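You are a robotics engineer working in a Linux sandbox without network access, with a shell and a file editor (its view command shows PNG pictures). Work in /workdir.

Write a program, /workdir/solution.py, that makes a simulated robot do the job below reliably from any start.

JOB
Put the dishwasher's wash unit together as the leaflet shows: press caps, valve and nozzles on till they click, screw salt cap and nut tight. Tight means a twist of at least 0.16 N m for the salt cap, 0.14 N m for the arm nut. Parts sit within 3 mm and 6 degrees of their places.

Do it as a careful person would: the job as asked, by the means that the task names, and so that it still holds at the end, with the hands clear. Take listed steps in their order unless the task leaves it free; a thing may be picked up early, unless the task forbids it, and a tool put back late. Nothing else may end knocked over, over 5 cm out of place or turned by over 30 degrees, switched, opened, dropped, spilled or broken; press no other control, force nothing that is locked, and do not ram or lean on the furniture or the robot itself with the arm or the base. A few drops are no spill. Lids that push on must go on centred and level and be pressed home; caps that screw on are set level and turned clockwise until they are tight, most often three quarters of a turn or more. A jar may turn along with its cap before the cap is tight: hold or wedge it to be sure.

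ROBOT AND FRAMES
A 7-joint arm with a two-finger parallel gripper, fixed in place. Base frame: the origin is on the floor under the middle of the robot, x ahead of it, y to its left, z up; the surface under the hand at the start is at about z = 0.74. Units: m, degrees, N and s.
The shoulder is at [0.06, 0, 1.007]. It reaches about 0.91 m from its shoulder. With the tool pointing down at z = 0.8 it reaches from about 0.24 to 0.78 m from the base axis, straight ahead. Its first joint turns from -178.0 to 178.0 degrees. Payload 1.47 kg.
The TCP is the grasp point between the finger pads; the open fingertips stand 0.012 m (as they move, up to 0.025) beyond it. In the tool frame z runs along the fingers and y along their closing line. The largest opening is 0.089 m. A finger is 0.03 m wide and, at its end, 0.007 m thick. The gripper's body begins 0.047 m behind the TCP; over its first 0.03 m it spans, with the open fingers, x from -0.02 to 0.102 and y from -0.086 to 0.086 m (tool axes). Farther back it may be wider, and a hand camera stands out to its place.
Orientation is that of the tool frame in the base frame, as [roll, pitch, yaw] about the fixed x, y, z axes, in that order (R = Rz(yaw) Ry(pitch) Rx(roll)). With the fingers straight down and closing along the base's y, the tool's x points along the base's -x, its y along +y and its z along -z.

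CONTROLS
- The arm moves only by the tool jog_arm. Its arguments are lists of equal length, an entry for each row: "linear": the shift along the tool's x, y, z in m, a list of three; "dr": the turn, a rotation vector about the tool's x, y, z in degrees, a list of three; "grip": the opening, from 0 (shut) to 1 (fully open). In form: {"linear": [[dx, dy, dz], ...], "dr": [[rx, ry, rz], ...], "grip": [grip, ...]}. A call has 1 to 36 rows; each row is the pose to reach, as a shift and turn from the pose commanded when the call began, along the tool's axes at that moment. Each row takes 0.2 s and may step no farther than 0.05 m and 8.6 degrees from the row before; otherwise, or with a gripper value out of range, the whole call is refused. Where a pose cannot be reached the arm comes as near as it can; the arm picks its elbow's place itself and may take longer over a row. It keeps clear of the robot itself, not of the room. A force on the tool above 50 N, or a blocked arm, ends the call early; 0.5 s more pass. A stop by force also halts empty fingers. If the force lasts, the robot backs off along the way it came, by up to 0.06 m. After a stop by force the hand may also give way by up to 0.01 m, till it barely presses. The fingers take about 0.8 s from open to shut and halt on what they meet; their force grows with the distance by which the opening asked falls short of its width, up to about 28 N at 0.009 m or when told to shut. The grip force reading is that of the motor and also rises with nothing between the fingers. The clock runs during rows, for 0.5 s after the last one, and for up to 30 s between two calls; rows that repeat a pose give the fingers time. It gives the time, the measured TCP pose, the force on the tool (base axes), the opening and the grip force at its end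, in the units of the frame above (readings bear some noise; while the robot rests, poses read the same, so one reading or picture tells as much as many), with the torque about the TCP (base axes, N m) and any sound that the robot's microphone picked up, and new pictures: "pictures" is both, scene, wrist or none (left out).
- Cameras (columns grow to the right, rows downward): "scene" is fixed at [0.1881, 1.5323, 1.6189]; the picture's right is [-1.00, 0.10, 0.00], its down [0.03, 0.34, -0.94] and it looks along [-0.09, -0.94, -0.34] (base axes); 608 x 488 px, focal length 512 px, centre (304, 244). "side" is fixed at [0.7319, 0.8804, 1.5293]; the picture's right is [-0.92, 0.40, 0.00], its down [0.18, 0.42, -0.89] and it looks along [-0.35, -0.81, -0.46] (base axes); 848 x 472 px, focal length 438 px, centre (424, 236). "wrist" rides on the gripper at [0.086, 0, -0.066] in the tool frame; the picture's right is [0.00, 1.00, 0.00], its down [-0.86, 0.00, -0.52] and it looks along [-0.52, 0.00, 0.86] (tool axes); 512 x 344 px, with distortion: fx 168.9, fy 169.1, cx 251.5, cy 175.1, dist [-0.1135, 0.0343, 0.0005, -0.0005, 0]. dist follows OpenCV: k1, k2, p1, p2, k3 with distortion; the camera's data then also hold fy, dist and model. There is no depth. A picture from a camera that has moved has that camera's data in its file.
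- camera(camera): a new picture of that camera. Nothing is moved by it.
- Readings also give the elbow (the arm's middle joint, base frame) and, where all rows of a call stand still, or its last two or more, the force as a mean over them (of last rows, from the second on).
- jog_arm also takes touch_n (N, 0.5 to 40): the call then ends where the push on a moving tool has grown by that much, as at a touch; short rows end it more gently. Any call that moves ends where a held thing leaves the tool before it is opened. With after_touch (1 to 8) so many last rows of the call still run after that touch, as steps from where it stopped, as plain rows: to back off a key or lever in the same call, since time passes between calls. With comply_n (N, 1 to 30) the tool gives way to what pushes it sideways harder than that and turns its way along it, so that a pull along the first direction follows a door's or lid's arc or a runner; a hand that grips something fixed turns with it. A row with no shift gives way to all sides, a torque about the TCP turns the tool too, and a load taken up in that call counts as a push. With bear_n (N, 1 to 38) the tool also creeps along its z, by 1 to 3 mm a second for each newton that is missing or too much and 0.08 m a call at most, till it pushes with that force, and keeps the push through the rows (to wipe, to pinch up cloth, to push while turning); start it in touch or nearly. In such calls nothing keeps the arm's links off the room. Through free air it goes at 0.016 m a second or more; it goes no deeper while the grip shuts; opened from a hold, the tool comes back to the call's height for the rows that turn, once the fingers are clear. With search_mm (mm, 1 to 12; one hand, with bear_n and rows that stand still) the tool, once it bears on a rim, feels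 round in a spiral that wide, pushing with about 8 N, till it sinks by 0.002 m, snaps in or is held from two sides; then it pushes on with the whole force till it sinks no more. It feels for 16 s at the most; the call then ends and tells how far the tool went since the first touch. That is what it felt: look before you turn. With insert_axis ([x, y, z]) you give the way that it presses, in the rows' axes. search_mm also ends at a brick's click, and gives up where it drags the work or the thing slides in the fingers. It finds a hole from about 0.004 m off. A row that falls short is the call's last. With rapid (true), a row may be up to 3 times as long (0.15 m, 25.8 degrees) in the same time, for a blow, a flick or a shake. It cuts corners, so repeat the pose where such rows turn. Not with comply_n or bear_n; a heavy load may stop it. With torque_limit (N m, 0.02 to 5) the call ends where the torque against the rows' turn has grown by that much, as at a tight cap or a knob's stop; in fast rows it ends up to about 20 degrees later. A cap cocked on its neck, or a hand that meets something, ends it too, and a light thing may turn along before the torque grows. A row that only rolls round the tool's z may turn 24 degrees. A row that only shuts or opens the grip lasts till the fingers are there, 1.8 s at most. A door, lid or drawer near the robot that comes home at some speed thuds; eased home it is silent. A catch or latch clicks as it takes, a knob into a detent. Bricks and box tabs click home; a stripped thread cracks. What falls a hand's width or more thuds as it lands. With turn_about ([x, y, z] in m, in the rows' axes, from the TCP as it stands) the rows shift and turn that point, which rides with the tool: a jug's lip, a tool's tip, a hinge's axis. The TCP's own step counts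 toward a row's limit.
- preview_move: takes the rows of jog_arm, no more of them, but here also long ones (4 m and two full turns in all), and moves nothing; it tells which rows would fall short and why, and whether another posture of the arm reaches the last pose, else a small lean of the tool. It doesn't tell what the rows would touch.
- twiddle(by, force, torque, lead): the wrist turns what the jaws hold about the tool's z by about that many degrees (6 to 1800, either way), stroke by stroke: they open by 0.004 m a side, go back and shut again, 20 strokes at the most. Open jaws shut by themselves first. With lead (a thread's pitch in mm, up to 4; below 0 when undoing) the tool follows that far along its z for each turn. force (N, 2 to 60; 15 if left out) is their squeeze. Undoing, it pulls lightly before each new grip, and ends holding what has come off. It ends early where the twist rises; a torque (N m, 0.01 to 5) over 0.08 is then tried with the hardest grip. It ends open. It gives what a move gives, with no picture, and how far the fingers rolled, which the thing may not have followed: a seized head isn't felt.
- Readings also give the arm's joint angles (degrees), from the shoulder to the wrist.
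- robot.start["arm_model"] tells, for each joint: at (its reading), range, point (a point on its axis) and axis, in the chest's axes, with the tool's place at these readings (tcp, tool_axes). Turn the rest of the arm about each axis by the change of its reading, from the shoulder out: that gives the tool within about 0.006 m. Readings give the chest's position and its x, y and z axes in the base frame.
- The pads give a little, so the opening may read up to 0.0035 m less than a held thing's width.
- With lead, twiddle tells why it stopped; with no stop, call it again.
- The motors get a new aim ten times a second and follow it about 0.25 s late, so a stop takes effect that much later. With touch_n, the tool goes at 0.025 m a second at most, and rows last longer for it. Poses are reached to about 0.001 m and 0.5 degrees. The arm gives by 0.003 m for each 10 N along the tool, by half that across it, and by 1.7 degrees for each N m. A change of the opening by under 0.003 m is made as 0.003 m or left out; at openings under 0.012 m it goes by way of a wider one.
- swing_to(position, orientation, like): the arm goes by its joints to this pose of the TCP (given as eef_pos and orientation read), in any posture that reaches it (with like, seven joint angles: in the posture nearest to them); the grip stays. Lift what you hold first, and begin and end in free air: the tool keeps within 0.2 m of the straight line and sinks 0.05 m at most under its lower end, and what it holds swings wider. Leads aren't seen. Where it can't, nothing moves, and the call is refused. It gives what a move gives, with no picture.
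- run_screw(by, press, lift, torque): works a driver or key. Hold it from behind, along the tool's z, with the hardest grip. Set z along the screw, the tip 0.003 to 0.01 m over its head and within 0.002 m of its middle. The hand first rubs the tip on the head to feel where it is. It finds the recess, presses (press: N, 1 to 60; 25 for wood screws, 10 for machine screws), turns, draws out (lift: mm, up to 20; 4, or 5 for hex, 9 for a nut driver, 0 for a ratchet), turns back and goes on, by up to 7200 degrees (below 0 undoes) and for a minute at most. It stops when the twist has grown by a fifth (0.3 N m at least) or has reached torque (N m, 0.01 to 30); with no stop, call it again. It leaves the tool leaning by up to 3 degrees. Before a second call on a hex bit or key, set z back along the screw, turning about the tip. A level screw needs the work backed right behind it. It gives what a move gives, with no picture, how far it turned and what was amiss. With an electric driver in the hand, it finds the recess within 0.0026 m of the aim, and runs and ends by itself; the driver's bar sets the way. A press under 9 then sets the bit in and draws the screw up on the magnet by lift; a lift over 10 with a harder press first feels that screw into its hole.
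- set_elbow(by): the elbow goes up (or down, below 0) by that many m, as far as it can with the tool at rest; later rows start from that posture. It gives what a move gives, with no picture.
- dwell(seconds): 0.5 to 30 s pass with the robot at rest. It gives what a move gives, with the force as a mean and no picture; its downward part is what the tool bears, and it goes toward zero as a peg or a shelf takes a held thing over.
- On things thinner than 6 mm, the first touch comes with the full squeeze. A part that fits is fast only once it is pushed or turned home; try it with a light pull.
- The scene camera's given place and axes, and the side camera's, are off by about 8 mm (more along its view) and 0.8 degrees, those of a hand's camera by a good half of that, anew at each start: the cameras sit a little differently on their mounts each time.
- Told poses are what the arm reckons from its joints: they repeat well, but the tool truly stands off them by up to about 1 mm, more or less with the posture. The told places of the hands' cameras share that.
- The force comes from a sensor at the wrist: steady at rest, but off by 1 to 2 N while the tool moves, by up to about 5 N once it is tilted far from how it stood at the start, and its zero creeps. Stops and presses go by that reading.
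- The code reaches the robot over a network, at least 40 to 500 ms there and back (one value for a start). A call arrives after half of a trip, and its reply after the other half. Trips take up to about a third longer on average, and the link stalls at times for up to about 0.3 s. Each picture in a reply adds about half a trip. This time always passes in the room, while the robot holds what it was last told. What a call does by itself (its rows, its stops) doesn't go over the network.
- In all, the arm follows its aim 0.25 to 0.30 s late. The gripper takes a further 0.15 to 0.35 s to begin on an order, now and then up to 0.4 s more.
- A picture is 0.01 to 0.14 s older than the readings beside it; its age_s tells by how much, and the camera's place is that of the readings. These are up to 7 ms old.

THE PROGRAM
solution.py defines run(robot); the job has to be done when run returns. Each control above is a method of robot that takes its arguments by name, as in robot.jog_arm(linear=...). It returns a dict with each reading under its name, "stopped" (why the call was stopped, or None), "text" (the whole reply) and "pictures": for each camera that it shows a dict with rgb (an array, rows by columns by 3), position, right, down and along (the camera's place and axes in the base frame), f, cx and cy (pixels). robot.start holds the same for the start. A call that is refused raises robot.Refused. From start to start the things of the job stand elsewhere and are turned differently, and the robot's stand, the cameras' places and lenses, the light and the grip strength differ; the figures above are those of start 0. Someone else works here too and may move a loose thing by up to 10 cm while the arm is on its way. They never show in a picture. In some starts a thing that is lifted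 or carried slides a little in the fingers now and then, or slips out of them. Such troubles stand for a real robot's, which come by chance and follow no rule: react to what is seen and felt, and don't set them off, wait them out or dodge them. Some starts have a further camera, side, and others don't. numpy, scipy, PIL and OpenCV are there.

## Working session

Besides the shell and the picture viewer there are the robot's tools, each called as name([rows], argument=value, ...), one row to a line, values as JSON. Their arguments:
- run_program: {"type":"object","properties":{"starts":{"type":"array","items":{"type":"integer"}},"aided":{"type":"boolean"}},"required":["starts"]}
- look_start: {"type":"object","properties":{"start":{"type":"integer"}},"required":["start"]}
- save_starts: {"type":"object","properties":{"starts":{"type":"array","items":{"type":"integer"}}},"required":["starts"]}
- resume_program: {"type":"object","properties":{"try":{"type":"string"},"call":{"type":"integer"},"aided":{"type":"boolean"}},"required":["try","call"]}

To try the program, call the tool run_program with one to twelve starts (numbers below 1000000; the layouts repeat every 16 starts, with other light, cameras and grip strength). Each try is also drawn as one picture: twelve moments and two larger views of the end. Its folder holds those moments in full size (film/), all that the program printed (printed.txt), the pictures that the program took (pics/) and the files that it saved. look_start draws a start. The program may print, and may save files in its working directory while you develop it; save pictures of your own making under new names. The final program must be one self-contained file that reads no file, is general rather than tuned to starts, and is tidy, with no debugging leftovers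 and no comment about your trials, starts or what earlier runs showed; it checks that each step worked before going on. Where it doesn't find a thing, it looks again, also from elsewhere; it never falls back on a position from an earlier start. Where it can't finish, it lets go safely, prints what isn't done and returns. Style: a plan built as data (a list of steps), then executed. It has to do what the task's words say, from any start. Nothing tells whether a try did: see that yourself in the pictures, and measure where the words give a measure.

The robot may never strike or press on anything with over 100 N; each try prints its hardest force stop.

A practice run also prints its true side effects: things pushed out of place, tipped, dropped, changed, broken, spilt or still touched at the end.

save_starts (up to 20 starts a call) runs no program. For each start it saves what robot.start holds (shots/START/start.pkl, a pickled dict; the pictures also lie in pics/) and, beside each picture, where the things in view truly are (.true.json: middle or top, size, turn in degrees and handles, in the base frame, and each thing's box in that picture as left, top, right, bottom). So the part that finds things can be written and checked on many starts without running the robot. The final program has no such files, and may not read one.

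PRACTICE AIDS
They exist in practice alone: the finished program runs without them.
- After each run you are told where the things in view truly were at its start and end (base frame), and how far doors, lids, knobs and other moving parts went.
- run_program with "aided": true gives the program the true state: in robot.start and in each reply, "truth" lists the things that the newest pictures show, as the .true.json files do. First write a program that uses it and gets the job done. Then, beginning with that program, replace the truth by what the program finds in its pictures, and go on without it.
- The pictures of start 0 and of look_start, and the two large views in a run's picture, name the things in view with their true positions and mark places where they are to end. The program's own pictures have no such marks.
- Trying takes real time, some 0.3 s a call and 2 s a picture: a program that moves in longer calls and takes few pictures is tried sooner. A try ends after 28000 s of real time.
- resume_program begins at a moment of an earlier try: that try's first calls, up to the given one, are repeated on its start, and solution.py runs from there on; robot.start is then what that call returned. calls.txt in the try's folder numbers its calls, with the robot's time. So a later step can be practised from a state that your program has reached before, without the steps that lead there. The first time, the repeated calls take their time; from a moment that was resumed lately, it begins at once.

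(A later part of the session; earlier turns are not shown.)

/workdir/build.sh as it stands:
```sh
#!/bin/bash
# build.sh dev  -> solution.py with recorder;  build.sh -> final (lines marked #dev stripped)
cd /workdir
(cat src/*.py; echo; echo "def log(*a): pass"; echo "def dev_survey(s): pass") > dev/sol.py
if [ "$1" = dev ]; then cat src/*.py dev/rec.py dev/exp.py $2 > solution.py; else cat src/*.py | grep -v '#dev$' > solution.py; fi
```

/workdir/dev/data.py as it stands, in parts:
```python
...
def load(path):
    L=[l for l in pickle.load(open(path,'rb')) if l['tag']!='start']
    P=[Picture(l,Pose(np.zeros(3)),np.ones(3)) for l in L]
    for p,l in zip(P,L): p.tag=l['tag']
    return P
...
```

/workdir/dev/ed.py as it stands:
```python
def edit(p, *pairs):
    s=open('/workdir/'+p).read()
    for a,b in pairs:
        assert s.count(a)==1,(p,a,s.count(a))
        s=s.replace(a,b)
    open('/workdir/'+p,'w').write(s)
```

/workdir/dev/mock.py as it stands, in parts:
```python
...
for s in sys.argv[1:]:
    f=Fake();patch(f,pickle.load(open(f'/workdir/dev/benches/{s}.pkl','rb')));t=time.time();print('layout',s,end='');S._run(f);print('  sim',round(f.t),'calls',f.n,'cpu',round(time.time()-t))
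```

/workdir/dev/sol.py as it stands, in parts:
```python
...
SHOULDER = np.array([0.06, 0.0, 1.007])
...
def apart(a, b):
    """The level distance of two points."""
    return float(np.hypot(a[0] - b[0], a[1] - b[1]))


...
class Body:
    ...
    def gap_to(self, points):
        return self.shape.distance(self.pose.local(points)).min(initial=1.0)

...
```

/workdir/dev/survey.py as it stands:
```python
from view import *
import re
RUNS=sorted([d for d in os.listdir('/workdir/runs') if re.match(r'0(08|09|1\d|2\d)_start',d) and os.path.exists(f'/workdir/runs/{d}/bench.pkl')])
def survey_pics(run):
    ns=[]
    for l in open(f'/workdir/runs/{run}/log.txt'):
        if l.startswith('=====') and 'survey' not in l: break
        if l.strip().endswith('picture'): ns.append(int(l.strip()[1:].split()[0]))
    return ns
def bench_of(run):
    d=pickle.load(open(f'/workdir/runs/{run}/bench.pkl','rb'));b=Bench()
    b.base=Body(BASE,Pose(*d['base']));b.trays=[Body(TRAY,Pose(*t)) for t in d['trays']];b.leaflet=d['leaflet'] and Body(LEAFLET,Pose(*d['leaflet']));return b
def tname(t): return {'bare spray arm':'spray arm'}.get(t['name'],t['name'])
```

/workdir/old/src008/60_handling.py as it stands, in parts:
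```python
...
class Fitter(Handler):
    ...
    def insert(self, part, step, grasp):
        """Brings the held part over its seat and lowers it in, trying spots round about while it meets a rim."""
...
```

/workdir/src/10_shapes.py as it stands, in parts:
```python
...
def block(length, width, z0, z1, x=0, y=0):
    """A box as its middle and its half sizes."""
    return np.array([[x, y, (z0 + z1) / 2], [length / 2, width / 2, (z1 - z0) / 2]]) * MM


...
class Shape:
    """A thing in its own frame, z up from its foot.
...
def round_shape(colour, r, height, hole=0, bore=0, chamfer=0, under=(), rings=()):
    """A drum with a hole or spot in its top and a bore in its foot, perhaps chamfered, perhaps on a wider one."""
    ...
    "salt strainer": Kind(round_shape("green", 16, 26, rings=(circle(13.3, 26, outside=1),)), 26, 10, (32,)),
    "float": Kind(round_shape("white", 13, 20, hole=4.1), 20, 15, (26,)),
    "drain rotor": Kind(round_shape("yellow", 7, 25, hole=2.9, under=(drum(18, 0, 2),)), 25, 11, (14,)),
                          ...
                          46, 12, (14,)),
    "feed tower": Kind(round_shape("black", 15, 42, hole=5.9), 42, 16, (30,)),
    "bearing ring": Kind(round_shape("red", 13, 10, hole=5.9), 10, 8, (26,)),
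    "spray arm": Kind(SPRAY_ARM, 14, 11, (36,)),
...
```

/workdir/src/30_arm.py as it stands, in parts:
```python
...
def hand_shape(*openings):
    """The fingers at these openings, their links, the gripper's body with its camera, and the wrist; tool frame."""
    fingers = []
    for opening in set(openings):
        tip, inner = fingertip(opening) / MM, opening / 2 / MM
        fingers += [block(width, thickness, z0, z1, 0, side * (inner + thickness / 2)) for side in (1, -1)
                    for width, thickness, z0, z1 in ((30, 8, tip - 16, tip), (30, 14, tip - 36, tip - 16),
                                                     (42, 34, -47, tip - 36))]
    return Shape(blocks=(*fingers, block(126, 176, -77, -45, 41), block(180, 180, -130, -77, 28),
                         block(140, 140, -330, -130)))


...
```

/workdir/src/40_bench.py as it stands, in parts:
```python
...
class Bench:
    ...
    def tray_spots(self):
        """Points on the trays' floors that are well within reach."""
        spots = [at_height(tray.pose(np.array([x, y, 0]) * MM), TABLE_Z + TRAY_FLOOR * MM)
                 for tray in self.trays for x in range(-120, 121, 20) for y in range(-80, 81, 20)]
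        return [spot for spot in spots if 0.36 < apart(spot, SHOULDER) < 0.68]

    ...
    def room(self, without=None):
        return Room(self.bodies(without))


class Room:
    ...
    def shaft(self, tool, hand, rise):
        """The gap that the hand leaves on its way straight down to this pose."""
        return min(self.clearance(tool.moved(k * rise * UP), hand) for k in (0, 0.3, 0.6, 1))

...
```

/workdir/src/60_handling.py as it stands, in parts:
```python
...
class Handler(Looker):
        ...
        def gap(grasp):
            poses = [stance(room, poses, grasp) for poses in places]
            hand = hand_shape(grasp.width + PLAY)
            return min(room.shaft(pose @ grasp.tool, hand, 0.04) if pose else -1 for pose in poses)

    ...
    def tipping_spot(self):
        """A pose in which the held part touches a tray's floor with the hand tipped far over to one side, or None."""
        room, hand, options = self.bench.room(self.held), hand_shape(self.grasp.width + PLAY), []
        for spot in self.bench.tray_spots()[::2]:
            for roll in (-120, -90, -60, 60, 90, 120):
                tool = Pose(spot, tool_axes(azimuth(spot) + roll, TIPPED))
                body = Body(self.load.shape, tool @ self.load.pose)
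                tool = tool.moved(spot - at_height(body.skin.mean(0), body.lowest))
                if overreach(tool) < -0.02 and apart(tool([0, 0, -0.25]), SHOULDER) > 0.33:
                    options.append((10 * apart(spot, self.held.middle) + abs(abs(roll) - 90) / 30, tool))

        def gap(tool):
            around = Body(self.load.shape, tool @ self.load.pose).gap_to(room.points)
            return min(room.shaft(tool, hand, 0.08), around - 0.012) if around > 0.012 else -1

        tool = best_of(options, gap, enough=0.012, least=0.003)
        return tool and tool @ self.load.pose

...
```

```bash
cd /workdir && cat src/20_vision*
```

```text
# ---------------------------------------------------------------------------------------------------- pictures

@dataclass(eq=False)
class Body:
    shape: Shape
    pose: Pose

    @property
    def skin(self):
        return self.pose(self.shape.skin)

    @property
    def lowest(self):
        return self.skin[:, 2].min()

    def gap_to(self, points):
        return self.shape.distance(self.pose.local(points)).min(initial=1.0)

    def overlaps(self, other):
        near = apart(self.pose.p, other.pose.p) < 0.4
        return near and min(self.gap_to(other.skin), other.gap_to(self.skin)) < -0.0015


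def sample(image, uv, how=cv2.INTER_LINEAR):
    """The image's values at these pixels."""
    count = uv.size // 2
    grid = np.zeros((count // 256 + 1, 256, 2), np.float32)
    grid.reshape(-1, 2)[:count] = uv.reshape(-1, 2)
    values = cv2.remap(image, grid, None, how, borderMode=cv2.BORDER_REPLICATE)
    return values.reshape(-1, *image.shape[2:])[:count].reshape(uv.shape[:-1] + image.shape[2:])


def ramp(value, zero, one):
    return np.clip((value - zero) / (one - zero), 0, 1)


HUES = {"blue": (-0.33, 0.47), "yellow": (0.15, -0.72), "orange": (0.52, -0.55), "red": (0.8, -0.08),
        "green": (-0.45, -0.42), "teal": (-0.25, -0.06), "wood": (0.19, -0.25)}
LIGHTNESS = {"white": (0.15, 0.45, 8, 9), "grey": (-0.6, -0.25, 0.45, 0.75), "black": (-9, -8, -0.35, 0.05),
             "paper": (-9, -8, 8, 9), "mesh": (-1.0, -0.6, 8, 9)}


def colour_likeness(image, free, colour):
    """Hues are told by log(R/G) and log(B/G); neutral tones by their lightness against the ground nearby."""
    logs = np.log(image + 8)
    chroma = logs[..., ::2] - logs[..., 1:2]
    strength = np.linalg.norm(chroma, axis=2)

    def hue(name):
        typical = np.array(HUES[name])
        agreement = chroma @ unit(typical) / (strength + 1e-6)
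        return ramp(strength / np.linalg.norm(typical), 0.45, 0.75) * ramp(agreement, 0.88, 0.96)

    if colour in HUES:
        return hue(colour).astype(np.float32)
    ground = (np.maximum(hue("teal"), hue("wood")) + 0.01) * free + 1e-6
    light = ndimage.gaussian_filter((logs[..., 2] * ground)[::4, ::4], 6) / ndimage.gaussian_filter(ground[::4, ::4], 6)
    lightness = logs.max(2) - cv2.resize(light, image.shape[1::-1])
    a, b, c, d = LIGHTNESS[colour]
    return (ramp(strength, 0.22, 0.12) * ramp(lightness, a, b) * ramp(lightness, d, c)).astype(np.float32)


@dataclass(frozen=True, eq=False)
class Calibration:
    """The camera's pose against its told one, the steady offset in the tool's told place, and the colour of white."""
    mount: Pose = Pose(np.zeros(3))
    offset: tuple = (0, 0, 0)
    white: tuple = (1, 1, 1)


class Picture:
    """A picture of the hand camera, with the tool's pose and the part of it that the hand leaves free."""

    def __init__(self, reply, calibration):
        shot = reply["pictures"]["wrist"]
        self.image = cv2.GaussianBlur(shot["rgb"].astype(np.float32), (0, 0), 0.6)
        self.told = Pose(np.array(shot["position"]), np.column_stack([shot["right"], shot["down"], shot["along"]]))
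        self.focal = np.array([shot["f"], shot.get("fy", shot["f"])])
        self.centre = np.array([shot["cx"], shot["cy"]]) - 0.5
        self.distortion = shot.get("dist", np.zeros(5))
        self.tool = tool_pose(reply)
        self.opening = reply["grip_width"]
        self.adopt(calibration)

    def adopt(self, calibration):
        self.camera = self.told.moved(calibration.offset) @ calibration.mount
        self.white = calibration.white
        self.maps = {}
        self.free = np.zeros(self.image.shape[:2], np.uint8)
        self.free[4:262, 4:-4] = 1
        tip, inner = fingertip(self.opening), self.opening / 2
        for side in (1, -1):
            finger = [(x, side * y, z) for x in (-0.017, 0.017)
                      for y, z in ((inner - 0.001, tip + 0.002), (inner + 0.010, tip + 0.002),
                                   (inner - 0.001, tip - 0.04), (inner + 0.018, tip - 0.04))]
            link = [(x, side * y, z) for x in (-0.02, 0.022)
                    for y, z in ((inner - 0.001, tip - 0.036), (inner + 0.034, tip - 0.036),
                                 (0.01, -0.047), (inner + 0.05, -0.047))]
            for corners in (finger, link):
                hull = cv2.convexHull(self.project(self.tool(corners)).astype(np.int32))
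                cv2.fillConvexPoly(self.free, hull, 0)

    def project(self, points):
        local = self.camera.local(points)
        depth = np.maximum(local[..., 2], 1e-3)
        x, y = np.clip(local[..., 0] / depth, -4, 4), np.clip(local[..., 1] / depth, -4, 4)
        k1, k2, p1, p2, k3 = self.distortion
        r2 = x * x + y * y
        gain = 1 + r2 * (k1 + r2 * (k2 + r2 * k3))
        bent = np.stack([x * gain + 2 * p1 * x * y + p2 * (r2 + 2 * x * x),
                         y * gain + p1 * (r2 + 2 * y * y) + 2 * p2 * x * y], -1)
        return self.centre + self.focal * bent

    def shows(self, points, blockers=(), margin=0.0015):
        """Which points are in the picture, and hidden neither by the hand nor by the blockers."""
        shown = sample(self.free, self.project(points), cv2.INTER_NEAREST) > 0
        for other in blockers:
            hidden = other.shape.hides(other.pose.local(self.camera.p), other.pose.local(points).reshape(-1, 3), margin)
            shown &= ~hidden.reshape(shown.shape)
        return shown

    def tinted(self):
        """The picture in its hues alone, in which black and white look the same."""
        twin, balanced = copy.copy(self), (self.image / self.white).astype(np.float32)
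        twin.image = 2.5 * (balanced - balanced.mean(2, keepdims=True))
        return twin

    def colours(self, points):
        return sample(self.image, self.project(points))

    def likeness(self, colour):
        """For each pixel, 0 to 1: how well it agrees with the named colour."""
        if colour not in self.maps:
            self.maps[colour] = colour_likeness(self.image / self.white, self.free, colour)
        return self.maps[colour]

    def outline(self, body, blockers=()):
        """The body's edges as they should show here: points, pixels, pixel normals and brightness signs."""
        eye = body.pose.local(self.camera.p)
        points, tangents, signs = body.shape.outline(eye)
        placed = body.pose(points)
        shown = self.shows(placed, blockers) & ~body.shape.hides(eye, points, -0.0003)
        placed, tangents = placed[shown], tangents[shown] @ body.pose.R.T
        pixels = self.project(placed)
        along = unit(self.project(placed + 1e-4 * tangents) - pixels)
        return placed, pixels, np.c_[along[:, 1], -along[:, 0]], signs[shown]

    def edge_offsets(self, pixels, normals, signs, reach):
        """How far along each normal the best edge lies (pixels), and how strong it is."""
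        steps = np.arange(-reach - 1, reach + 1.01, 0.25)
        line = pixels[:, None] + steps[None, :, None] * normals[:, None]
        across = normals[:, None, ::-1] * [0.8, -0.8]
        profile = sum(sample(self.image, line + k * across, cv2.INTER_CUBIC) for k in (-1, 0, 1)) / 3
        strength = edge_strength(profile[:, 4:] - profile[:, :-4], signs[:, None])
        steps = steps[2:-2]
        before, here, after = strength[:, :-2], strength[:, 1:-1], strength[:, 2:]
        peaks = np.where((here >= before) & (here > after), here, 0)
        best = (peaks * np.exp(-(steps[1:-1] / reach) ** 2)).argmax(1)
        rows = np.arange(len(best))
        a, b, c = before[rows, best], here[rows, best], after[rows, best]
        return steps[best + 1] + 0.125 * np.clip((a - c) / (a - 2 * b + c - 1e-6), -1, 1), peaks[rows, best]


def edge_strength(slope, signs):
    return np.where(signs == 0, np.sqrt((slope ** 2).mean(-1)), slope.mean(-1) * signs)


def tool_pose(reply):
    return Pose(np.array(reply["eef_pos"], float),
                Rotation.from_euler("xyz", reply["orientation"], degrees=True).as_matrix())


# ---------------------------------------------------------------------------------------------- fitting outlines

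WEAKEST_EDGE = 3.0
EDGE_NOISE = 0.5
LOOSE, FIXED = 1.0, 1e-5


def pixel_gradients(picture, points, normals):
    """How fast the points move along their normals in the picture as they are shifted (pixels a metre)."""
    pixels = picture.project(points)
    return np.column_stack([((picture.project(points + 1e-5 * axis) - pixels) * normals).sum(1) / 1e-5
                            for axis in np.eye(3)])


def edge_equations(picture, body, blockers, reach):
    """Weighted equations on the shift of the body's edge points: points, gradients, misses; and the counts."""
    points, pixels, normals, signs = picture.outline(body, blockers)
    if len(points) == 0:
        return points, points, np.zeros(0), np.zeros(2)
    offsets, strength = picture.edge_offsets(pixels, normals, signs, reach)
    trust = np.clip(strength / WEAKEST_EDGE - 0.7, 0, 1) / (1 + (offsets / (0.35 * reach)) ** 2)
    weight = np.sqrt(trust) / EDGE_NOISE
    matched = (strength > WEAKEST_EDGE) & (abs(offsets) < 0.9)
    gradients = pixel_gradients(picture, points, normals)
    return points, gradients * weight[:, None], offsets * weight, np.array([matched.sum(), len(points)])


def fit(body, pictures, spread, blockers=(), axes=np.eye(3), reaches=(4, 3, 2, 1.5, 1.5)):
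    """Moves the body onto its edges. spread tells how far it may shift along the axes and turn about them.

    Returns the body, the share of its edge points that match, and their number."""
    start, twist = body.pose, np.zeros(6)
    both = np.kron(np.eye(2), axes)
    prior = both @ np.diag(1 / np.asarray(spread, float) ** 2) @ both.T
    counts = np.zeros(2)
    for reach in reaches:
        normal, right, counts = prior.copy(), -prior @ twist, np.zeros(2)
        for picture in pictures:
            points, gradients, misses, count = edge_equations(picture, body, blockers, reach)
            rows = np.c_[gradients, np.cross(points - body.pose.p, gradients)]
            normal += rows.T @ rows
            right += rows.T @ misses
            counts += count
        twist += np.linalg.solve(normal, right)
        body = Body(body.shape, start.nudged(twist))
    return body, counts[0] / max(counts[1], 1), int(counts[1])


def likeliest(body, picture, poses, blockers=()):
    """The body at the one of these nearby poses at which most of its edges show."""
    points, _, normals, signs = picture.outline(body, blockers)
    if len(points) == 0:
        return body
    pixels = picture.project(np.array([pose(body.pose.local(points)) for pose in poses]))
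    slope = sample(picture.image, pixels + normals / 2) - sample(picture.image, pixels - normals / 2)
    votes = np.sqrt(np.clip(edge_strength(slope, signs), 0, 10 * WEAKEST_EDGE)).sum(1)
    return Body(body.shape, poses[votes.argmax()])


def locate(body, picture, blockers, rise=0.0007):
    """Fits a body that stands within a few millimetres of its pose; returns it and the share of matching edges."""
    if body.shape.colour == "mesh" and body.pose.p[2] < TABLE_Z + 0.02:
        picture = picture.tinted()
    steps = np.arange(-0.004, 0.0041, 0.0004)
    body = likeliest(body, picture, [body.pose.moved((x, y, 0)) for x in steps for y in steps], blockers)
    reaches = (4, 3, 2, 1.5, 1.5) if body.shape.period or on_its_side(body.pose) else (1.5, 1.5, 1.5)
    return fit(body, [picture], (0.01, 0.01, rise, FIXED, FIXED, 0.1), blockers, reaches=reaches)[:2]


def sight(body, picture, blockers=(), rise=0.001):
    """Fits a large body that may stand a centimetre off its pose, in several ways if need be; returns the best fit."""
    spread = (0.005, 0.005, rise, FIXED, FIXED, 0.03)
    found = [fit(body, [picture], spread, blockers)]
    if found[0][1] < 0.9:
        steps = np.arange(-0.012, 0.0121, 0.001)
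        poses = [body.pose.moved((x, y, z)) for x in steps for y in steps for z in (-rise, 0, rise)]
        found.append(fit(likeliest(body, picture, poses, blockers), [picture], spread, blockers))
        found.append(fit(body, [picture], spread, blockers, reaches=(12, 9, 6, 4, 3, 2, 1.5, 1.5)))
    return max(found, key=lambda entry: entry[1])


def has_slid(load, first, picture):
    """Whether the body held in the tool's frame shows shifted between the first picture and this one."""
    region = np.zeros_like(first.free)
    cv2.fillConvexPoly(region, cv2.convexHull(first.project(first.tool(load.skin)).astype(np.int32)), 1)
    v, u = np.nonzero(cv2.dilate(region, np.ones((5, 1))) & cv2.erode(first.free, np.ones((7, 3))))
    before, now = (np.sqrt(abs(cv2.Sobel(np.log(p.image + 20), cv2.CV_32F, 0, 1)).sum(2)) for p in (first, picture))
    agreement = {shift: np.corrcoef(before[v, u], sample(now, np.c_[u, v + shift]))[0, 1]
                 for shift in np.arange(-9, 9.1, 0.25)}
    best = max(agreement, key=agreement.get)
    log('   slid', best, round(agreement[best], 2), round(agreement[0], 2))  #dev
    return abs(best) > 1.3 and agreement[best] > agreement[0] + 0.12


def reading_offset(pictures):
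    """The part of the gap between the told places of tool and camera that does not turn with the tool."""
    rows = [np.c_[picture.tool.R, np.eye(3)] for picture in pictures] + [np.c_[np.zeros((3, 3)), 0.3 * np.eye(3)]]
    gaps = [picture.tool.p - picture.told.p for picture in pictures] + [np.zeros(3)]
    return np.linalg.lstsq(np.vstack(rows), np.concatenate(gaps), rcond=None)[0][3:]


def calibrate(base, pictures, mount):
    """Fits the base's place on the table together with the camera's mount, from pictures at several wrist turns.

    The first rounds go by where the base is sighted in each picture alone, the last ones by its edges. Its grey deck
    is the measure of white. Returns the base's pose, the calibration and the share of matching edges."""
    offset, sightings = reading_offset(pictures), []
    for picture in pictures:
        picture.adopt(Calibration(mount, offset))
        seen, match, _ = sight(base, picture, rise=0.008)
        points, pixels, normals, _ = picture.outline(seen)
        sightings.append((seen.pose.local(points), pixels, normals, ramp(match, 0.55, 0.95) ** 2 / EDGE_NOISE))
    prior = np.diag(1 / np.array([LOOSE, LOOSE, 0.0003, FIXED, FIXED, LOOSE] + [0.01] * 3 + [0.02] * 3) ** 2)
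    start, twist = base.pose, np.zeros(12)
    for reach in (None, None, 3, 2, 2, 1.5, 1.5):
        normal, right, counts = prior.copy(), -prior @ twist, np.zeros(2)
        for picture, (marks, pixels, normals, weight) in zip(pictures, sightings):
            picture.adopt(Calibration(mount.nudged(twist[6:]), offset))
            if reach:
                points, gradients, misses, count = edge_equations(picture, base, (), reach)
                counts += count
            else:
                points = base.pose(marks)
                gradients = weight * pixel_gradients(picture, points, normals)
                misses = weight * ((pixels - picture.project(points)) * normals).sum(1)
            axes = picture.told.R
            rows = np.c_[gradients, np.cross(points - base.pose.p, gradients),
                         -gradients @ axes, -np.cross(points - picture.camera.p, gradients) @ axes]
            normal += rows.T @ rows
            right += rows.T @ misses
        twist += np.linalg.solve(normal, right)
        base = Body(base.shape, start.nudged(twist[:6]))
    face = base.pose(base.shape.face)
    white = np.median(np.vstack([picture.colours(face)[picture.shows(face)] for picture in pictures]), axis=0)
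    tool_z = pictures[0].told.R.T @ pictures[0].tool.R[:, 2]
    calibration = Calibration(mount.nudged(twist[6:]).moved((base.pose.p[2] - TABLE_Z) * tool_z), offset,
                              white / white.mean())
    for picture in pictures:
        picture.adopt(calibration)
    return standing(at_height(base.pose.p, TABLE_Z), base.pose.yaw), calibration, counts[0] / max(counts[1], 1)


# ------------------------------------------------------------------------------------------------ finding things

def templates(shape, rest, height, cell):
    """For each turn of the thing as it rests: kernels for its colour and for the run of its edges near this height."""
    points, tangents, _ = shape.outline(rest.local(10 * UP))
    points, tangents = rest(points), tangents @ rest.R.T
    near = (abs(points[:, 2] - height) < 0.016) & (abs(tangents[:, 2]) < 0.9)
    points, tangents, face = points[near], tangents[near], rest(shape.face)
    runs = np.arctan2(tangents[:, 1], tangents[:, 0])
    size = np.linalg.norm(points[:, :2], axis=1).max()
    half = int(size / cell) + 3
    period = shape.period or 180 * on_its_side(rest)

    def kernel(at, values):
        cells = np.rint(at[:, :2] / cell).astype(int).clip(-half, half) + half
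        grid = np.zeros((2 * half + 1,) * 2, np.float32)
        np.add.at(grid, (cells[:, 1], cells[:, 0]), values / len(at))
        return grid

    for yaw in np.arange(0, period, min(20, np.degrees(2.5 * cell / size))) if period else [0]:
        R, doubled = turn(UP, yaw), 2 * (runs + np.radians(yaw))
        yield yaw, [kernel(face @ R.T, 1), *(kernel(points @ R.T, w) for w in (1, np.cos(doubled), np.sin(doubled)))]


def candidates(shape, rest, pictures, middle, radius, floor, blockers, cell, count):
    """The likeliest poses of a thing that rests on this floor, from the pictures laid over one another at its top."""
    height = float(np.median(rest(shape.face)[:, 2]))
    steps = np.arange(-radius, radius, cell)
    grid = np.stack([*np.meshgrid(middle[0] + steps, middle[1] + steps), np.full((len(steps),) * 2, floor + height)], -1)
    colour, along, aslant, total = np.zeros((4, *grid.shape[:2]), np.float32)
    for picture in pictures:
        rays = grid - picture.camera.p
        weight = (rays[..., 2] / (rays ** 2).sum(-1)) ** 2 * (np.hypot(rays[..., 0], rays[..., 1]) < -1.7 * rays[..., 2])
        weight[weight > 0] *= picture.shows(grid[weight > 0], blockers)
        pixels = picture.project(grid)
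        view = cv2.GaussianBlur(np.log(sample(picture.image, pixels) + 20), (0, 0), 0.7)
        gx, gy = (cv2.Sobel(view, cv2.CV_32F, *order, scale=1 / 8) for order in ((1, 0), (0, 1)))
        energy = (gx ** 2 + gy ** 2).mean(2) + 0.02 ** 2
        colour += weight * sample(picture.likeness(shape.colour), pixels)
        along += weight * (gy ** 2 - gx ** 2).mean(2) / energy
        aslant += weight * -2 * (gx * gy).mean(2) / energy
        total += weight
    seen = (total > 0).astype(np.float32)
    colour, along, aslant = (layer / (total + 1e-6) for layer in (colour, along, aslant))
    best, best_yaw = np.zeros((2, *seen.shape))
    for yaw, (face, edge, cosine, sine) in templates(shape, rest, height, cell):
        edges = cv2.filter2D(along, -1, cosine) + cv2.filter2D(aslant, -1, sine)
        score = np.maximum(edges, 0) * cv2.filter2D(colour, -1, face) / np.maximum(cv2.filter2D(seen, -1, edge), 0.6)
        best_yaw[score > best] = yaw
        best = np.maximum(best, score)
    peaks = np.argwhere((best == ndimage.maximum_filter(best, 9)) & (best > 0.04))
    peaks = sorted(map(tuple, peaks), key=lambda at: -best[at])[:count]
    return [standing(at_height(grid[at], floor), best_yaw[at]) @ rest for at in peaks]


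def colour_share(body, pictures, blockers=(), points=None):
    """How much of the body's colour shows at its face, or at other points of its frame."""
    points = body.pose(body.shape.face if points is None else points)
    values = [sample(p.likeness(body.shape.colour), p.project(points))[p.shows(points, blockers)] for p in pictures]
    values = np.concatenate(values)
    return float(values.mean()) if len(values) else 0.0


def best_views(body, pictures, blockers, count=4):
    """The pictures that show the body best."""
    face = body.pose(body.shape.face)

    def worth(picture):
        ray = face.mean(0) - picture.camera.p
        return picture.shows(face, blockers).mean() * (ray[2] / (ray @ ray)) ** 2

    ranked = sorted(pictures, key=worth, reverse=True)
    return [p for p in ranked[:count] if worth(p) >= 0.2 * worth(ranked[0])]


def judge(body, pictures, spread, blockers):
    """Fits the body; returns it and a score from 0 to 1 for how well its edges and its colour agree."""
    pictures = best_views(body, pictures, blockers)
    body, edges, count = fit(body, pictures, spread, blockers)
    score = edges * colour_share(body, pictures, blockers) ** 0.5 * min(1, count / 20)
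    if body.shape.ground is not None and body.lowest < TABLE_Z + 0.02:
        score *= 1 - 0.6 * colour_share(body, pictures, [body, *blockers], body.shape.ground) ** 2
    return body, score


def search(shape, pictures, middle, radius, blockers=(), rest=Pose(np.zeros(3)), floor=TABLE_Z + 0.002, cell=0.0015,
           count=4):
    """The places where a thing of this shape may be, as (score, body), the best first."""
    spread = [0.01, 0.01, 0.002, FIXED, FIXED, 0.1]
    found = [judge(Body(shape, pose), pictures, spread, blockers)[::-1]
             for pose in candidates(shape, rest, pictures, middle, radius, floor, blockers, cell, count)]
    return sorted(found, key=lambda entry: -entry[0])



def search_base(pictures, middle, radius):
    """The likeliest place of the base, whose ends look much alike, and the share of its edges that match there."""
    found = [(Body(BASE, Pose(middle)), 0, 0)]
    for _, base in search(BASE, pictures, middle, radius, floor=TABLE_Z, cell=0.004, count=3)[:2]:
        picture = best_views(base, pictures, ())[0]
        found += [sight(Body(BASE, base.pose @ standing((0, 0, 0), yaw)), picture, rise=0.01) for yaw in (0, 180)]
    return max(found, key=lambda entry: entry[1] * (entry[2] > 100))[:2]
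```

```bash
cd /workdir && cat dev/rec.py dev/exp.py dev/exp2.py dev/t38.py
```

```text
import pickle as _pk, time as _time
np.set_printoptions(precision=2, suppress=True, linewidth=200)
_LOG = open('log.txt', 'w', buffering=1)
def log(*a): print(*a, file=_LOG)
class _Rec:
    def __init__(s, r):
        s._r = r; s.start = r.start; s.Refused = r.Refused; s.n = 0; s.pics = 0; s.last = r.start
    def __getattr__(s, name):
        f = getattr(s._r, name)
        def g(**kw):
            s.n += 1
            try: o = f(**kw)
            except s._r.Refused as e:
                log(f'  #{s.n} {name} REFUSED {e}'); raise
            if name == 'camera':
                _pk.dump({**s.last, 'pictures': o['pictures']}, open(f'p{s.n:04d}.pkl', 'wb')); log(f'  #{s.n} picture'); return o
            if name == 'preview_move': return o
            s.last = o
            opts = {k: (np.round(v, 2).tolist() if not isinstance(v, str) else v) for k, v in kw.items() if k not in ('linear', 'dr', 'grip')}
            known = ('time', 'eef_pos', 'orientation', 'wrist_force', 'wrist_torque', 'grip_width', 'grip_force', 'joint angles', 'elbow', 'chest', 'joints allow', 'mean force')
            extra = [l for l in o['text'].split('\n') if l.strip() and not l.startswith(known)]
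            log(f"  #{s.n} t{o['time']:.0f} {name[:7]} {len(kw.get('grip', []))} {opts or ''} p{np.round(np.array(o['eef_pos'])*1e3,1).tolist()} F{np.round(o['wrist_force'],1).tolist()} Tz{o['wrist_torque'][2]:.2f} w{o['grip_width']*1e3:.1f}/{o['grip_force']:.0f} j3,7 {o['joint angles'][2]:.0f},{o['joint angles'][6]:.0f}", *extra)
            return o
        return g
_run = run
def run(robot):
    t = _time.time(); r = _Rec(robot)
    try: _run(r)
    except Exception:
        import traceback; log(traceback.format_exc()); print(traceback.format_exc()[-600:])
    log('real', round(_time.time() - t), 'cpu', round(_time.process_time()), 'calls', r.n)


def dev_survey(s):
    bench = s.bench
    c = s.calibration; _pk.dump((c.mount.p, c.mount.R, c.white, c.offset), open('cal.pkl', 'wb')); log('offset', np.array(c.offset) * 1e3)
    log('base', bench.base.pose.p * 1e3, bench.base.pose.yaw, 'leaflet', bench.leaflet and bench.leaflet.pose.p * 1e3, 'missing', [p.name for p in bench.parts if not p.body])
    f = lambda x: x and (x.pose.p, x.pose.R)
    _pk.dump(dict(base=f(bench.base), leaflet=f(bench.leaflet), trays=[f(t) for t in bench.trays], parts=[f(p.body) for p in bench.parts]), open('bench.pkl', 'wb'))

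def _note(s, step, tag, look=False):
    if look: s.track_base(s.picture())
    seat = s.bench.seat(step); R = seat.R[:, :2] * np.sign(step.at[0])
    log('   X', tag, 'e', (s.load_pose.p - seat.p) @ R * 1e3, 'd', round(step.entry - s.height, 1), 'F', s.arm.force @ R, round(s.arm.force[2], 1))
Fitter.note = _note


def _run(robot):
    f = Fitter(robot); log('===== survey'); f.perform(PLAN[0]); b = f.bench
    jam = [p for p in b.parts if b.rim_under(p)]
    groups = [["blue nozzle", "salt cap"], ["check valve", "drain cover"], ["float cap", "fine filter"], ["feed tower", "arm nut"], ["salt strainer", "coarse filter"], ["float", "orange nozzle"]]
    k = {10: 0, 11: 1, 12: 2, 14: 3, 2: 4, 8: 5}
    base = b.base.pose.p
    known = {0: (.56, 44, -14), 1: (.57, 50, -12), 2: (.49, 39, 25), 3: (.44, 44, -89), 4: (.52, 43, 16), 5: (.45, 40, 3)}
    g = min(known, key=lambda i: abs(known[i][0] - apart(base, SHOULDER)) * 100 + abs(known[i][1] - azimuth(base)))
    def attempt(what, fn):
        log('=====', what)
        try: fn()
        except Trouble as t:
            log('   TROUBLE', t)
            try: f.free_hand(); f.arm.retreat()
            except Trouble as t: log('   TROUBLE again', t)
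    def right(p):
        for _ in range(4):
            f.find(p)
            if p.doubtful: f.tell_ends(p)
            if not p.toppled and not b.rim_under(p): return log('   UPRIGHT', p.name, p.body.pose.p * 1e3)
            if f.arm.contorted: f.arm.retreat()
            if not f.shift(p): f.make_room(p)
    def topple(p):
        f.look_at(p, azimuth(p.top))
        p.body = Body(p.kind.rests[2][0], p.body.pose.turned(p.body.pose.R[:, 0], 180, p.middle))
        f.look_at_, f.look_at = f.look_at, lambda *a: True
        f.reach_over_, f.reach_over = f.reach_over, lambda *a: f.reach_over_(*a) or True
        try:
            if not f.shift(p): log('   cannot topple'); p.strike()
        finally: f.look_at, f.reach_over = f.look_at_, f.reach_over_
    def invert(p):
        f.find(p); f.tell_ends(p)
        if not on_its_side(p.body.pose): return log('   not lying')
        p.put(p.body.pose.turned(p.body.pose.R[:, 0], 180, p.middle))
        if f.arm.contorted: f.arm.retreat()
        if not f.shift(p): log('   cannot invert'); p.strike()
    if jam:
        attempt('pry', lambda: right(jam[0]))
    else:
        for name in groups[g]:
            p = min((p for p in b.parts if p.name == name), key=lambda p: apart(p.top, SHOULDER))
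            if apart(p.top, SHOULDER) > 0.64: attempt('nearer ' + name, lambda: f.shift(p))
            attempt('topple ' + name, lambda: topple(p))
            attempt('invert ' + name, lambda: invert(p))
            attempt('right ' + name, lambda: right(p))
            if f.arm.reply['time'] > 520: break
    f.arm.retreat()
from survey import *
import time
def full_bench(run):
    b=bench_of(run);d=pickle.load(open(f'/workdir/runs/{run}/bench.pkl','rb'))
    for p,x in zip(b.parts,d['parts']): p.put(Pose(*x))
    return b
if __name__=='__main__':
  for run in ['009_start10','011_start31','011_start18','011_start32']:
    f=Fitter.__new__(Fitter);f.bench=b=full_bench(run);out=[]
    for p in b.parts:
        if b.rim_under(p):
            pl=f.plan_grasp(p,None,None,None);print('jam',p.name,pl and (pl[1].purpose,wrist_turn(pl[0]@pl[1].tool),pl[1].tool.inverse().p*1e3))
    for p in b.parts[:15]:
        if p.kind.shape.period or apart(p.top,SHOULDER)>.66: continue
        keep=p.body.pose;s=p.name[:8]
        for k in (1,2):
            t=time.time()
            p.put(standing(keep.p,np.random.uniform(360))@p.kind.rests[k][1])
            pl=f.plan_grasp(p,None,None,None)
            if not pl: s+=' none%d'%len(tipping_grasps(p));continue
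            pose,g=pl;f.held,f.grasp,f.load=p,g,Body(p.kind.shape,g.tool.inverse())
            sp=f.tipping_spot();tool=pose@g.tool
            s+=' t%.0f'%np.degrees(np.arcsin(tool.R[2,0]))+(' nospot' if not sp else '>%.0f r%.0f'%(sp.lean,wrist_turn(sp@g.tool)))+' %.0fs'%(time.time()-t)
        p.put(keep);out.append(s)
    print(run,' | '.join(out))
```

```bash
cd /workdir && cat dev/view.py dev/survey.py dev/ed.py; ls runs | tail -14; ls runs/011_start21 | head -30; ls runs/011_start21/film | head
```

```text
from data import *
import os
def pic(run,n):
    d=f'/workdir/runs/{run}/';p,R,w,*o=pickle.load(open(d+'cal.pkl','rb'))
    r=pickle.load(open(d+f'p{n:04d}.pkl','rb'));P=Picture(r,Calibration(Pose(p,R),o[0] if o else (0,0,0),w));P.reply=r;P.raw=r['pictures']['wrist']['rgb'];return P
def crop(P,at=None,half=48,k=5,bodies=(),label=''):
    u,v=P.project(P.tool([0,0,.025]) if at is None else at).round().astype(int)
    u=np.clip(u,half,512-half);v=np.clip(v,half,344-half)
    im=cv2.resize(P.raw[v-half:v+half,u-half:u+half,::-1],None,fx=k,fy=k,interpolation=cv2.INTER_CUBIC)
    for b in bodies:
        for a,c in P.outline(b)[1]: cv2.circle(im,(int(round((a-u+half+.5)*k-.5)),int(round((c-v+half+.5)*k-.5))),1,(255,0,255),-1)
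    cv2.putText(im,str(label),(3,14),0,.5,(0,255,255),1);return im
def sheet(ims,cols,name='a'):
    ims=list(ims);ims+=[ims[0]*0]*(-len(ims)%cols)
    cv2.imwrite(f'/workdir/pics/{name}.png',np.vstack([np.hstack(ims[i:i+cols]) for i in range(0,len(ims),cols)]))
if __name__=='__main__':
    run=sys.argv[1];ns=[int(x) for x in sys.argv[3:]]
    if sys.argv[2]=='full': sheet([cv2.putText(pic(run,n).raw[:300,:,::-1].copy(),str(n),(3,14),0,.5,(0,255,255),1) for n in ns],min(3,len(ns)))
    else: sheet([crop(pic(run,n),half=int(sys.argv[2]),k=max(2,160//int(sys.argv[2])),label=n) for n in ns],min(4,len(ns)))
from view import *
import re
RUNS=sorted([d for d in os.listdir('/workdir/runs') if re.match(r'0(08|09|1\d|2\d)_start',d) and os.path.exists(f'/workdir/runs/{d}/bench.pkl')])
def survey_pics(run):
    ns=[]
    for l in open(f'/workdir/runs/{run}/log.txt'):
        if l.startswith('=====') and 'survey' not in l: break
        if l.strip().endswith('picture'): ns.append(int(l.strip()[1:].split()[0]))
    return ns
def bench_of(run):
    d=pickle.load(open(f'/workdir/runs/{run}/bench.pkl','rb'));b=Bench()
    b.base=Body(BASE,Pose(*d['base']));b.trays=[Body(TRAY,Pose(*t)) for t in d['trays']];b.leaflet=d['leaflet'] and Body(LEAFLET,Pose(*d['leaflet']));return b
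def tname(t): return {'bare spray arm':'spray arm'}.get(t['name'],t['name'])
def edit(p, *pairs):
    s=open('/workdir/'+p).read()
    for a,b in pairs:
        assert s.count(a)==1,(p,a,s.count(a))
        s=s.replace(a,b)
    open('/workdir/'+p,'w').write(s)
010_start4
010_start7
011_start17
011_start18
011_start19
011_start20
011_start21
011_start22
011_start23
011_start24
011_start29
011_start30
011_start31
011_start32
bench.pkl
cal.pkl
calls.txt
film
film.png
log.txt
p0004.pkl
p0006.pkl
p0008.pkl
p0010.pkl
p0012.pkl
p0014.pkl
p0016.pkl
p0018.pkl
p0020.pkl
p0022.pkl
p0024.pkl
p0026.pkl
p0028.pkl
p0030.pkl
p0032.pkl
p0034.pkl
p0036.pkl
p0038.pkl
p0042.pkl
p0045.pkl
p0048.pkl
p0054.pkl
p0057.pkl
p0060.pkl
00_0s.png
01_43s.png
02_103s.png
03_186s.png
04_234s.png
05_334s.png
06_415s.png
07_578s.png
08_721s.png
09_1005s.png
```

View /workdir/start0/pics/000_side.png

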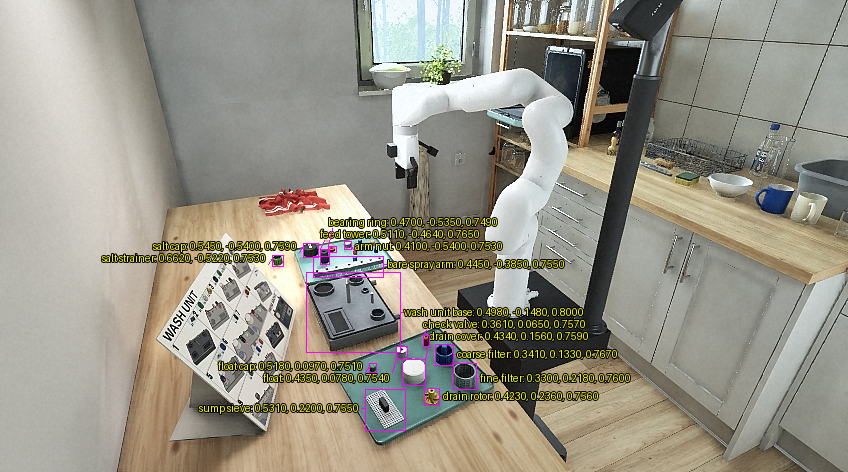

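```bash
cd /workdir && cat > /tmp/e.py <<'E'
import sys; sys.path.insert(0,'/workdir/dev')
from ed import edit
edit('src/30_arm.py',("""    return Shape(blocks=(*fingers, block(126, 176, -77, -45, 41), block(180, 180, -130, -77, 28),
                         block(140, 140, -330, -130)))""","""    return Shape(blocks=(*fingers, block(126, 176, -77, -45, 41), block(160, 180, -130, -77, 38),
                         block(90, 90, -205, -130), block(140, 140, -330, -205)))"""))
edit('src/40_bench.py',("""                 for tray in self.trays for x in range(-120, 121, 20) for y in range(-80, 81, 20)]
        return [spot for spot in spots if 0.36 < apart(spot, SHOULDER) < 0.68]""","""                 for tray in self.trays for x in range(-120, 121, 20) for y in range(-90, 91, 20)]
        return [spot for spot in spots if 0.36 < apart(spot, SHOULDER) < 0.68]"""))
edit('src/60_handling.py',("""        for spot in self.bench.tray_spots()[::2]:
            for roll in (-120, -90, -60, 60, 90, 120):""","""        for spot in self.bench.tray_spots():
            for roll in (*range(-130, -39, 15), *range(40, 131, 15)):"""),
("""        def gap(tool):
            around = Body(self.load.shape, tool @ self.load.pose).gap_to(room.points)
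            return min(room.shaft(tool, hand, 0.08), around - 0.012) if around > 0.012 else -1
""","""        def gap(tool):
            around = Body(self.load.shape, tool @ self.load.pose).gap_to(room.points)
            return min(room.shaft(tool, hand, 0.08), around - 0.005) if around > 0.008 else -1
"""))
E
python3 /tmp/e.py && ./build.sh dev dev/exp2.py && cd dev && time python3 t38.py
```

```text
009_start10 salt str t-12>13 r-71 4s t-12>103 r102 5s | float t-12>13 r56 8s t-12>103 r41 7s | drain ro t-12>13 r86 8s t-12>103 r101 9s | float ca t-5>160 r86 5s t-5>110 r86 4s | drain co t-12>13 r101 2s t-12>103 r87 0s | fine fil t-12>13 r-87 0s t-12>103 r-87 0s | check va t-5>20 r-57 12s t-12>103 r87 10s | coarse f t-12>167 r-41 5s t-12>103 r-42 2s | feed tow t-12>13 r87 3s t-12>103 r72 2s | bearing  t-12>13 r86 4s none0 | arm nut t-12>13 r86 3s t-12>103 r87 4s | blue noz t-5>20 r101 6s t-5>110 r102 5s
jam blue nozzle ('pry', np.float64(24.748790116347266), array([ 9.  ,  0.  , 26.18]))
011_start31 float t-12>167 r86 4s t-12>103 r87 5s | drain ro t-12>13 r86 5s t-12>103 r86 6s | float ca t-5>20 r86 1s t-5>110 r87 1s | drain co t-12>167 r101 3s t-12>103 r87 0s | fine fil t-12>13 r-87 0s t-12>103 r-87 0s | check va t-5>20 r87 14s t-12>103 r87 12s | coarse f t-12>13 r57 4s t-12>103 r42 4s | feed tow t-12>167 r72 4s t-12>103 r72 4s | bearing  t-12>13 r56 5s none0 | arm nut t-12>167 r71 6s t-12>103 r102 6s | blue noz t-5>20 r57 7s t-5>110 r57 6s
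011_start18 float t-12>13 r86 4s t-12>103 r87 4s | drain ro t-12>13 r-86 3s t-12 nospot 5s | drain co t-12>13 r86 2s t-12>103 r87 0s | fine fil t-12>13 r-86 0s t-12>103 r-87 0s | check va t-5>20 r-41 7s t-12>103 r-41 6s | coarse f t-12>13 r41 3s t-12>103 r42 3s | arm nut t-12>13 r71 3s t-12>103 r72 2s | blue noz t6>149 r86 3s t-5>110 r87 3s
011_start32 float t-12>13 r-117 6s t-12>103 r-117 6s | drain ro t-12>13 r-117 1s t-12>103 r-117 5s | float ca t-5>160 r-116 9s t-5>110 r-102 8s | drain co t-12>13 r102 3s t-12>103 r103 0s | fine fil t-12>13 r-87 0s t-12>103 r-88 0s | check va t-5>20 r-102 9s t-12>103 r-102 7s | coarse f t-12>13 r-102 5s t-12>103 r-103 4s | feed tow t-12>13 r87 3s t-12>103 r87 2s | arm nut t-12>13 r86 6s t-12>103 r102 6s | blue noz t-5>20 r86 10s t-5>110 r87 9s
real	5m56.725s
user	5m25.599s
sys	0m25.847s
```

```bash
cd /workdir && cat > /tmp/e.py <<'E'
import sys; sys.path.insert(0,'/workdir/dev')
from ed import edit
edit('src/10_shapes.py',('round_shape("white", 13, 20, hole=4.1)','round_shape("white", 13, 20, hole=4.1, bore=4.1)'),
('round_shape("black", 15, 42, hole=5.9)','round_shape("black", 15, 42, hole=5.9, bore=5.9)'),
('round_shape("red", 13, 10, hole=5.9)','round_shape("red", 13, 10, hole=5.9, bore=5.9)'))
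E
python3 /tmp/e.py; grep -n "bore=" src/10_shapes.py | wc -l; ./build.sh dev dev/exp2.py && python3 -c "import ast;ast.parse(open('solution.py').read())"
```

```text
10
```

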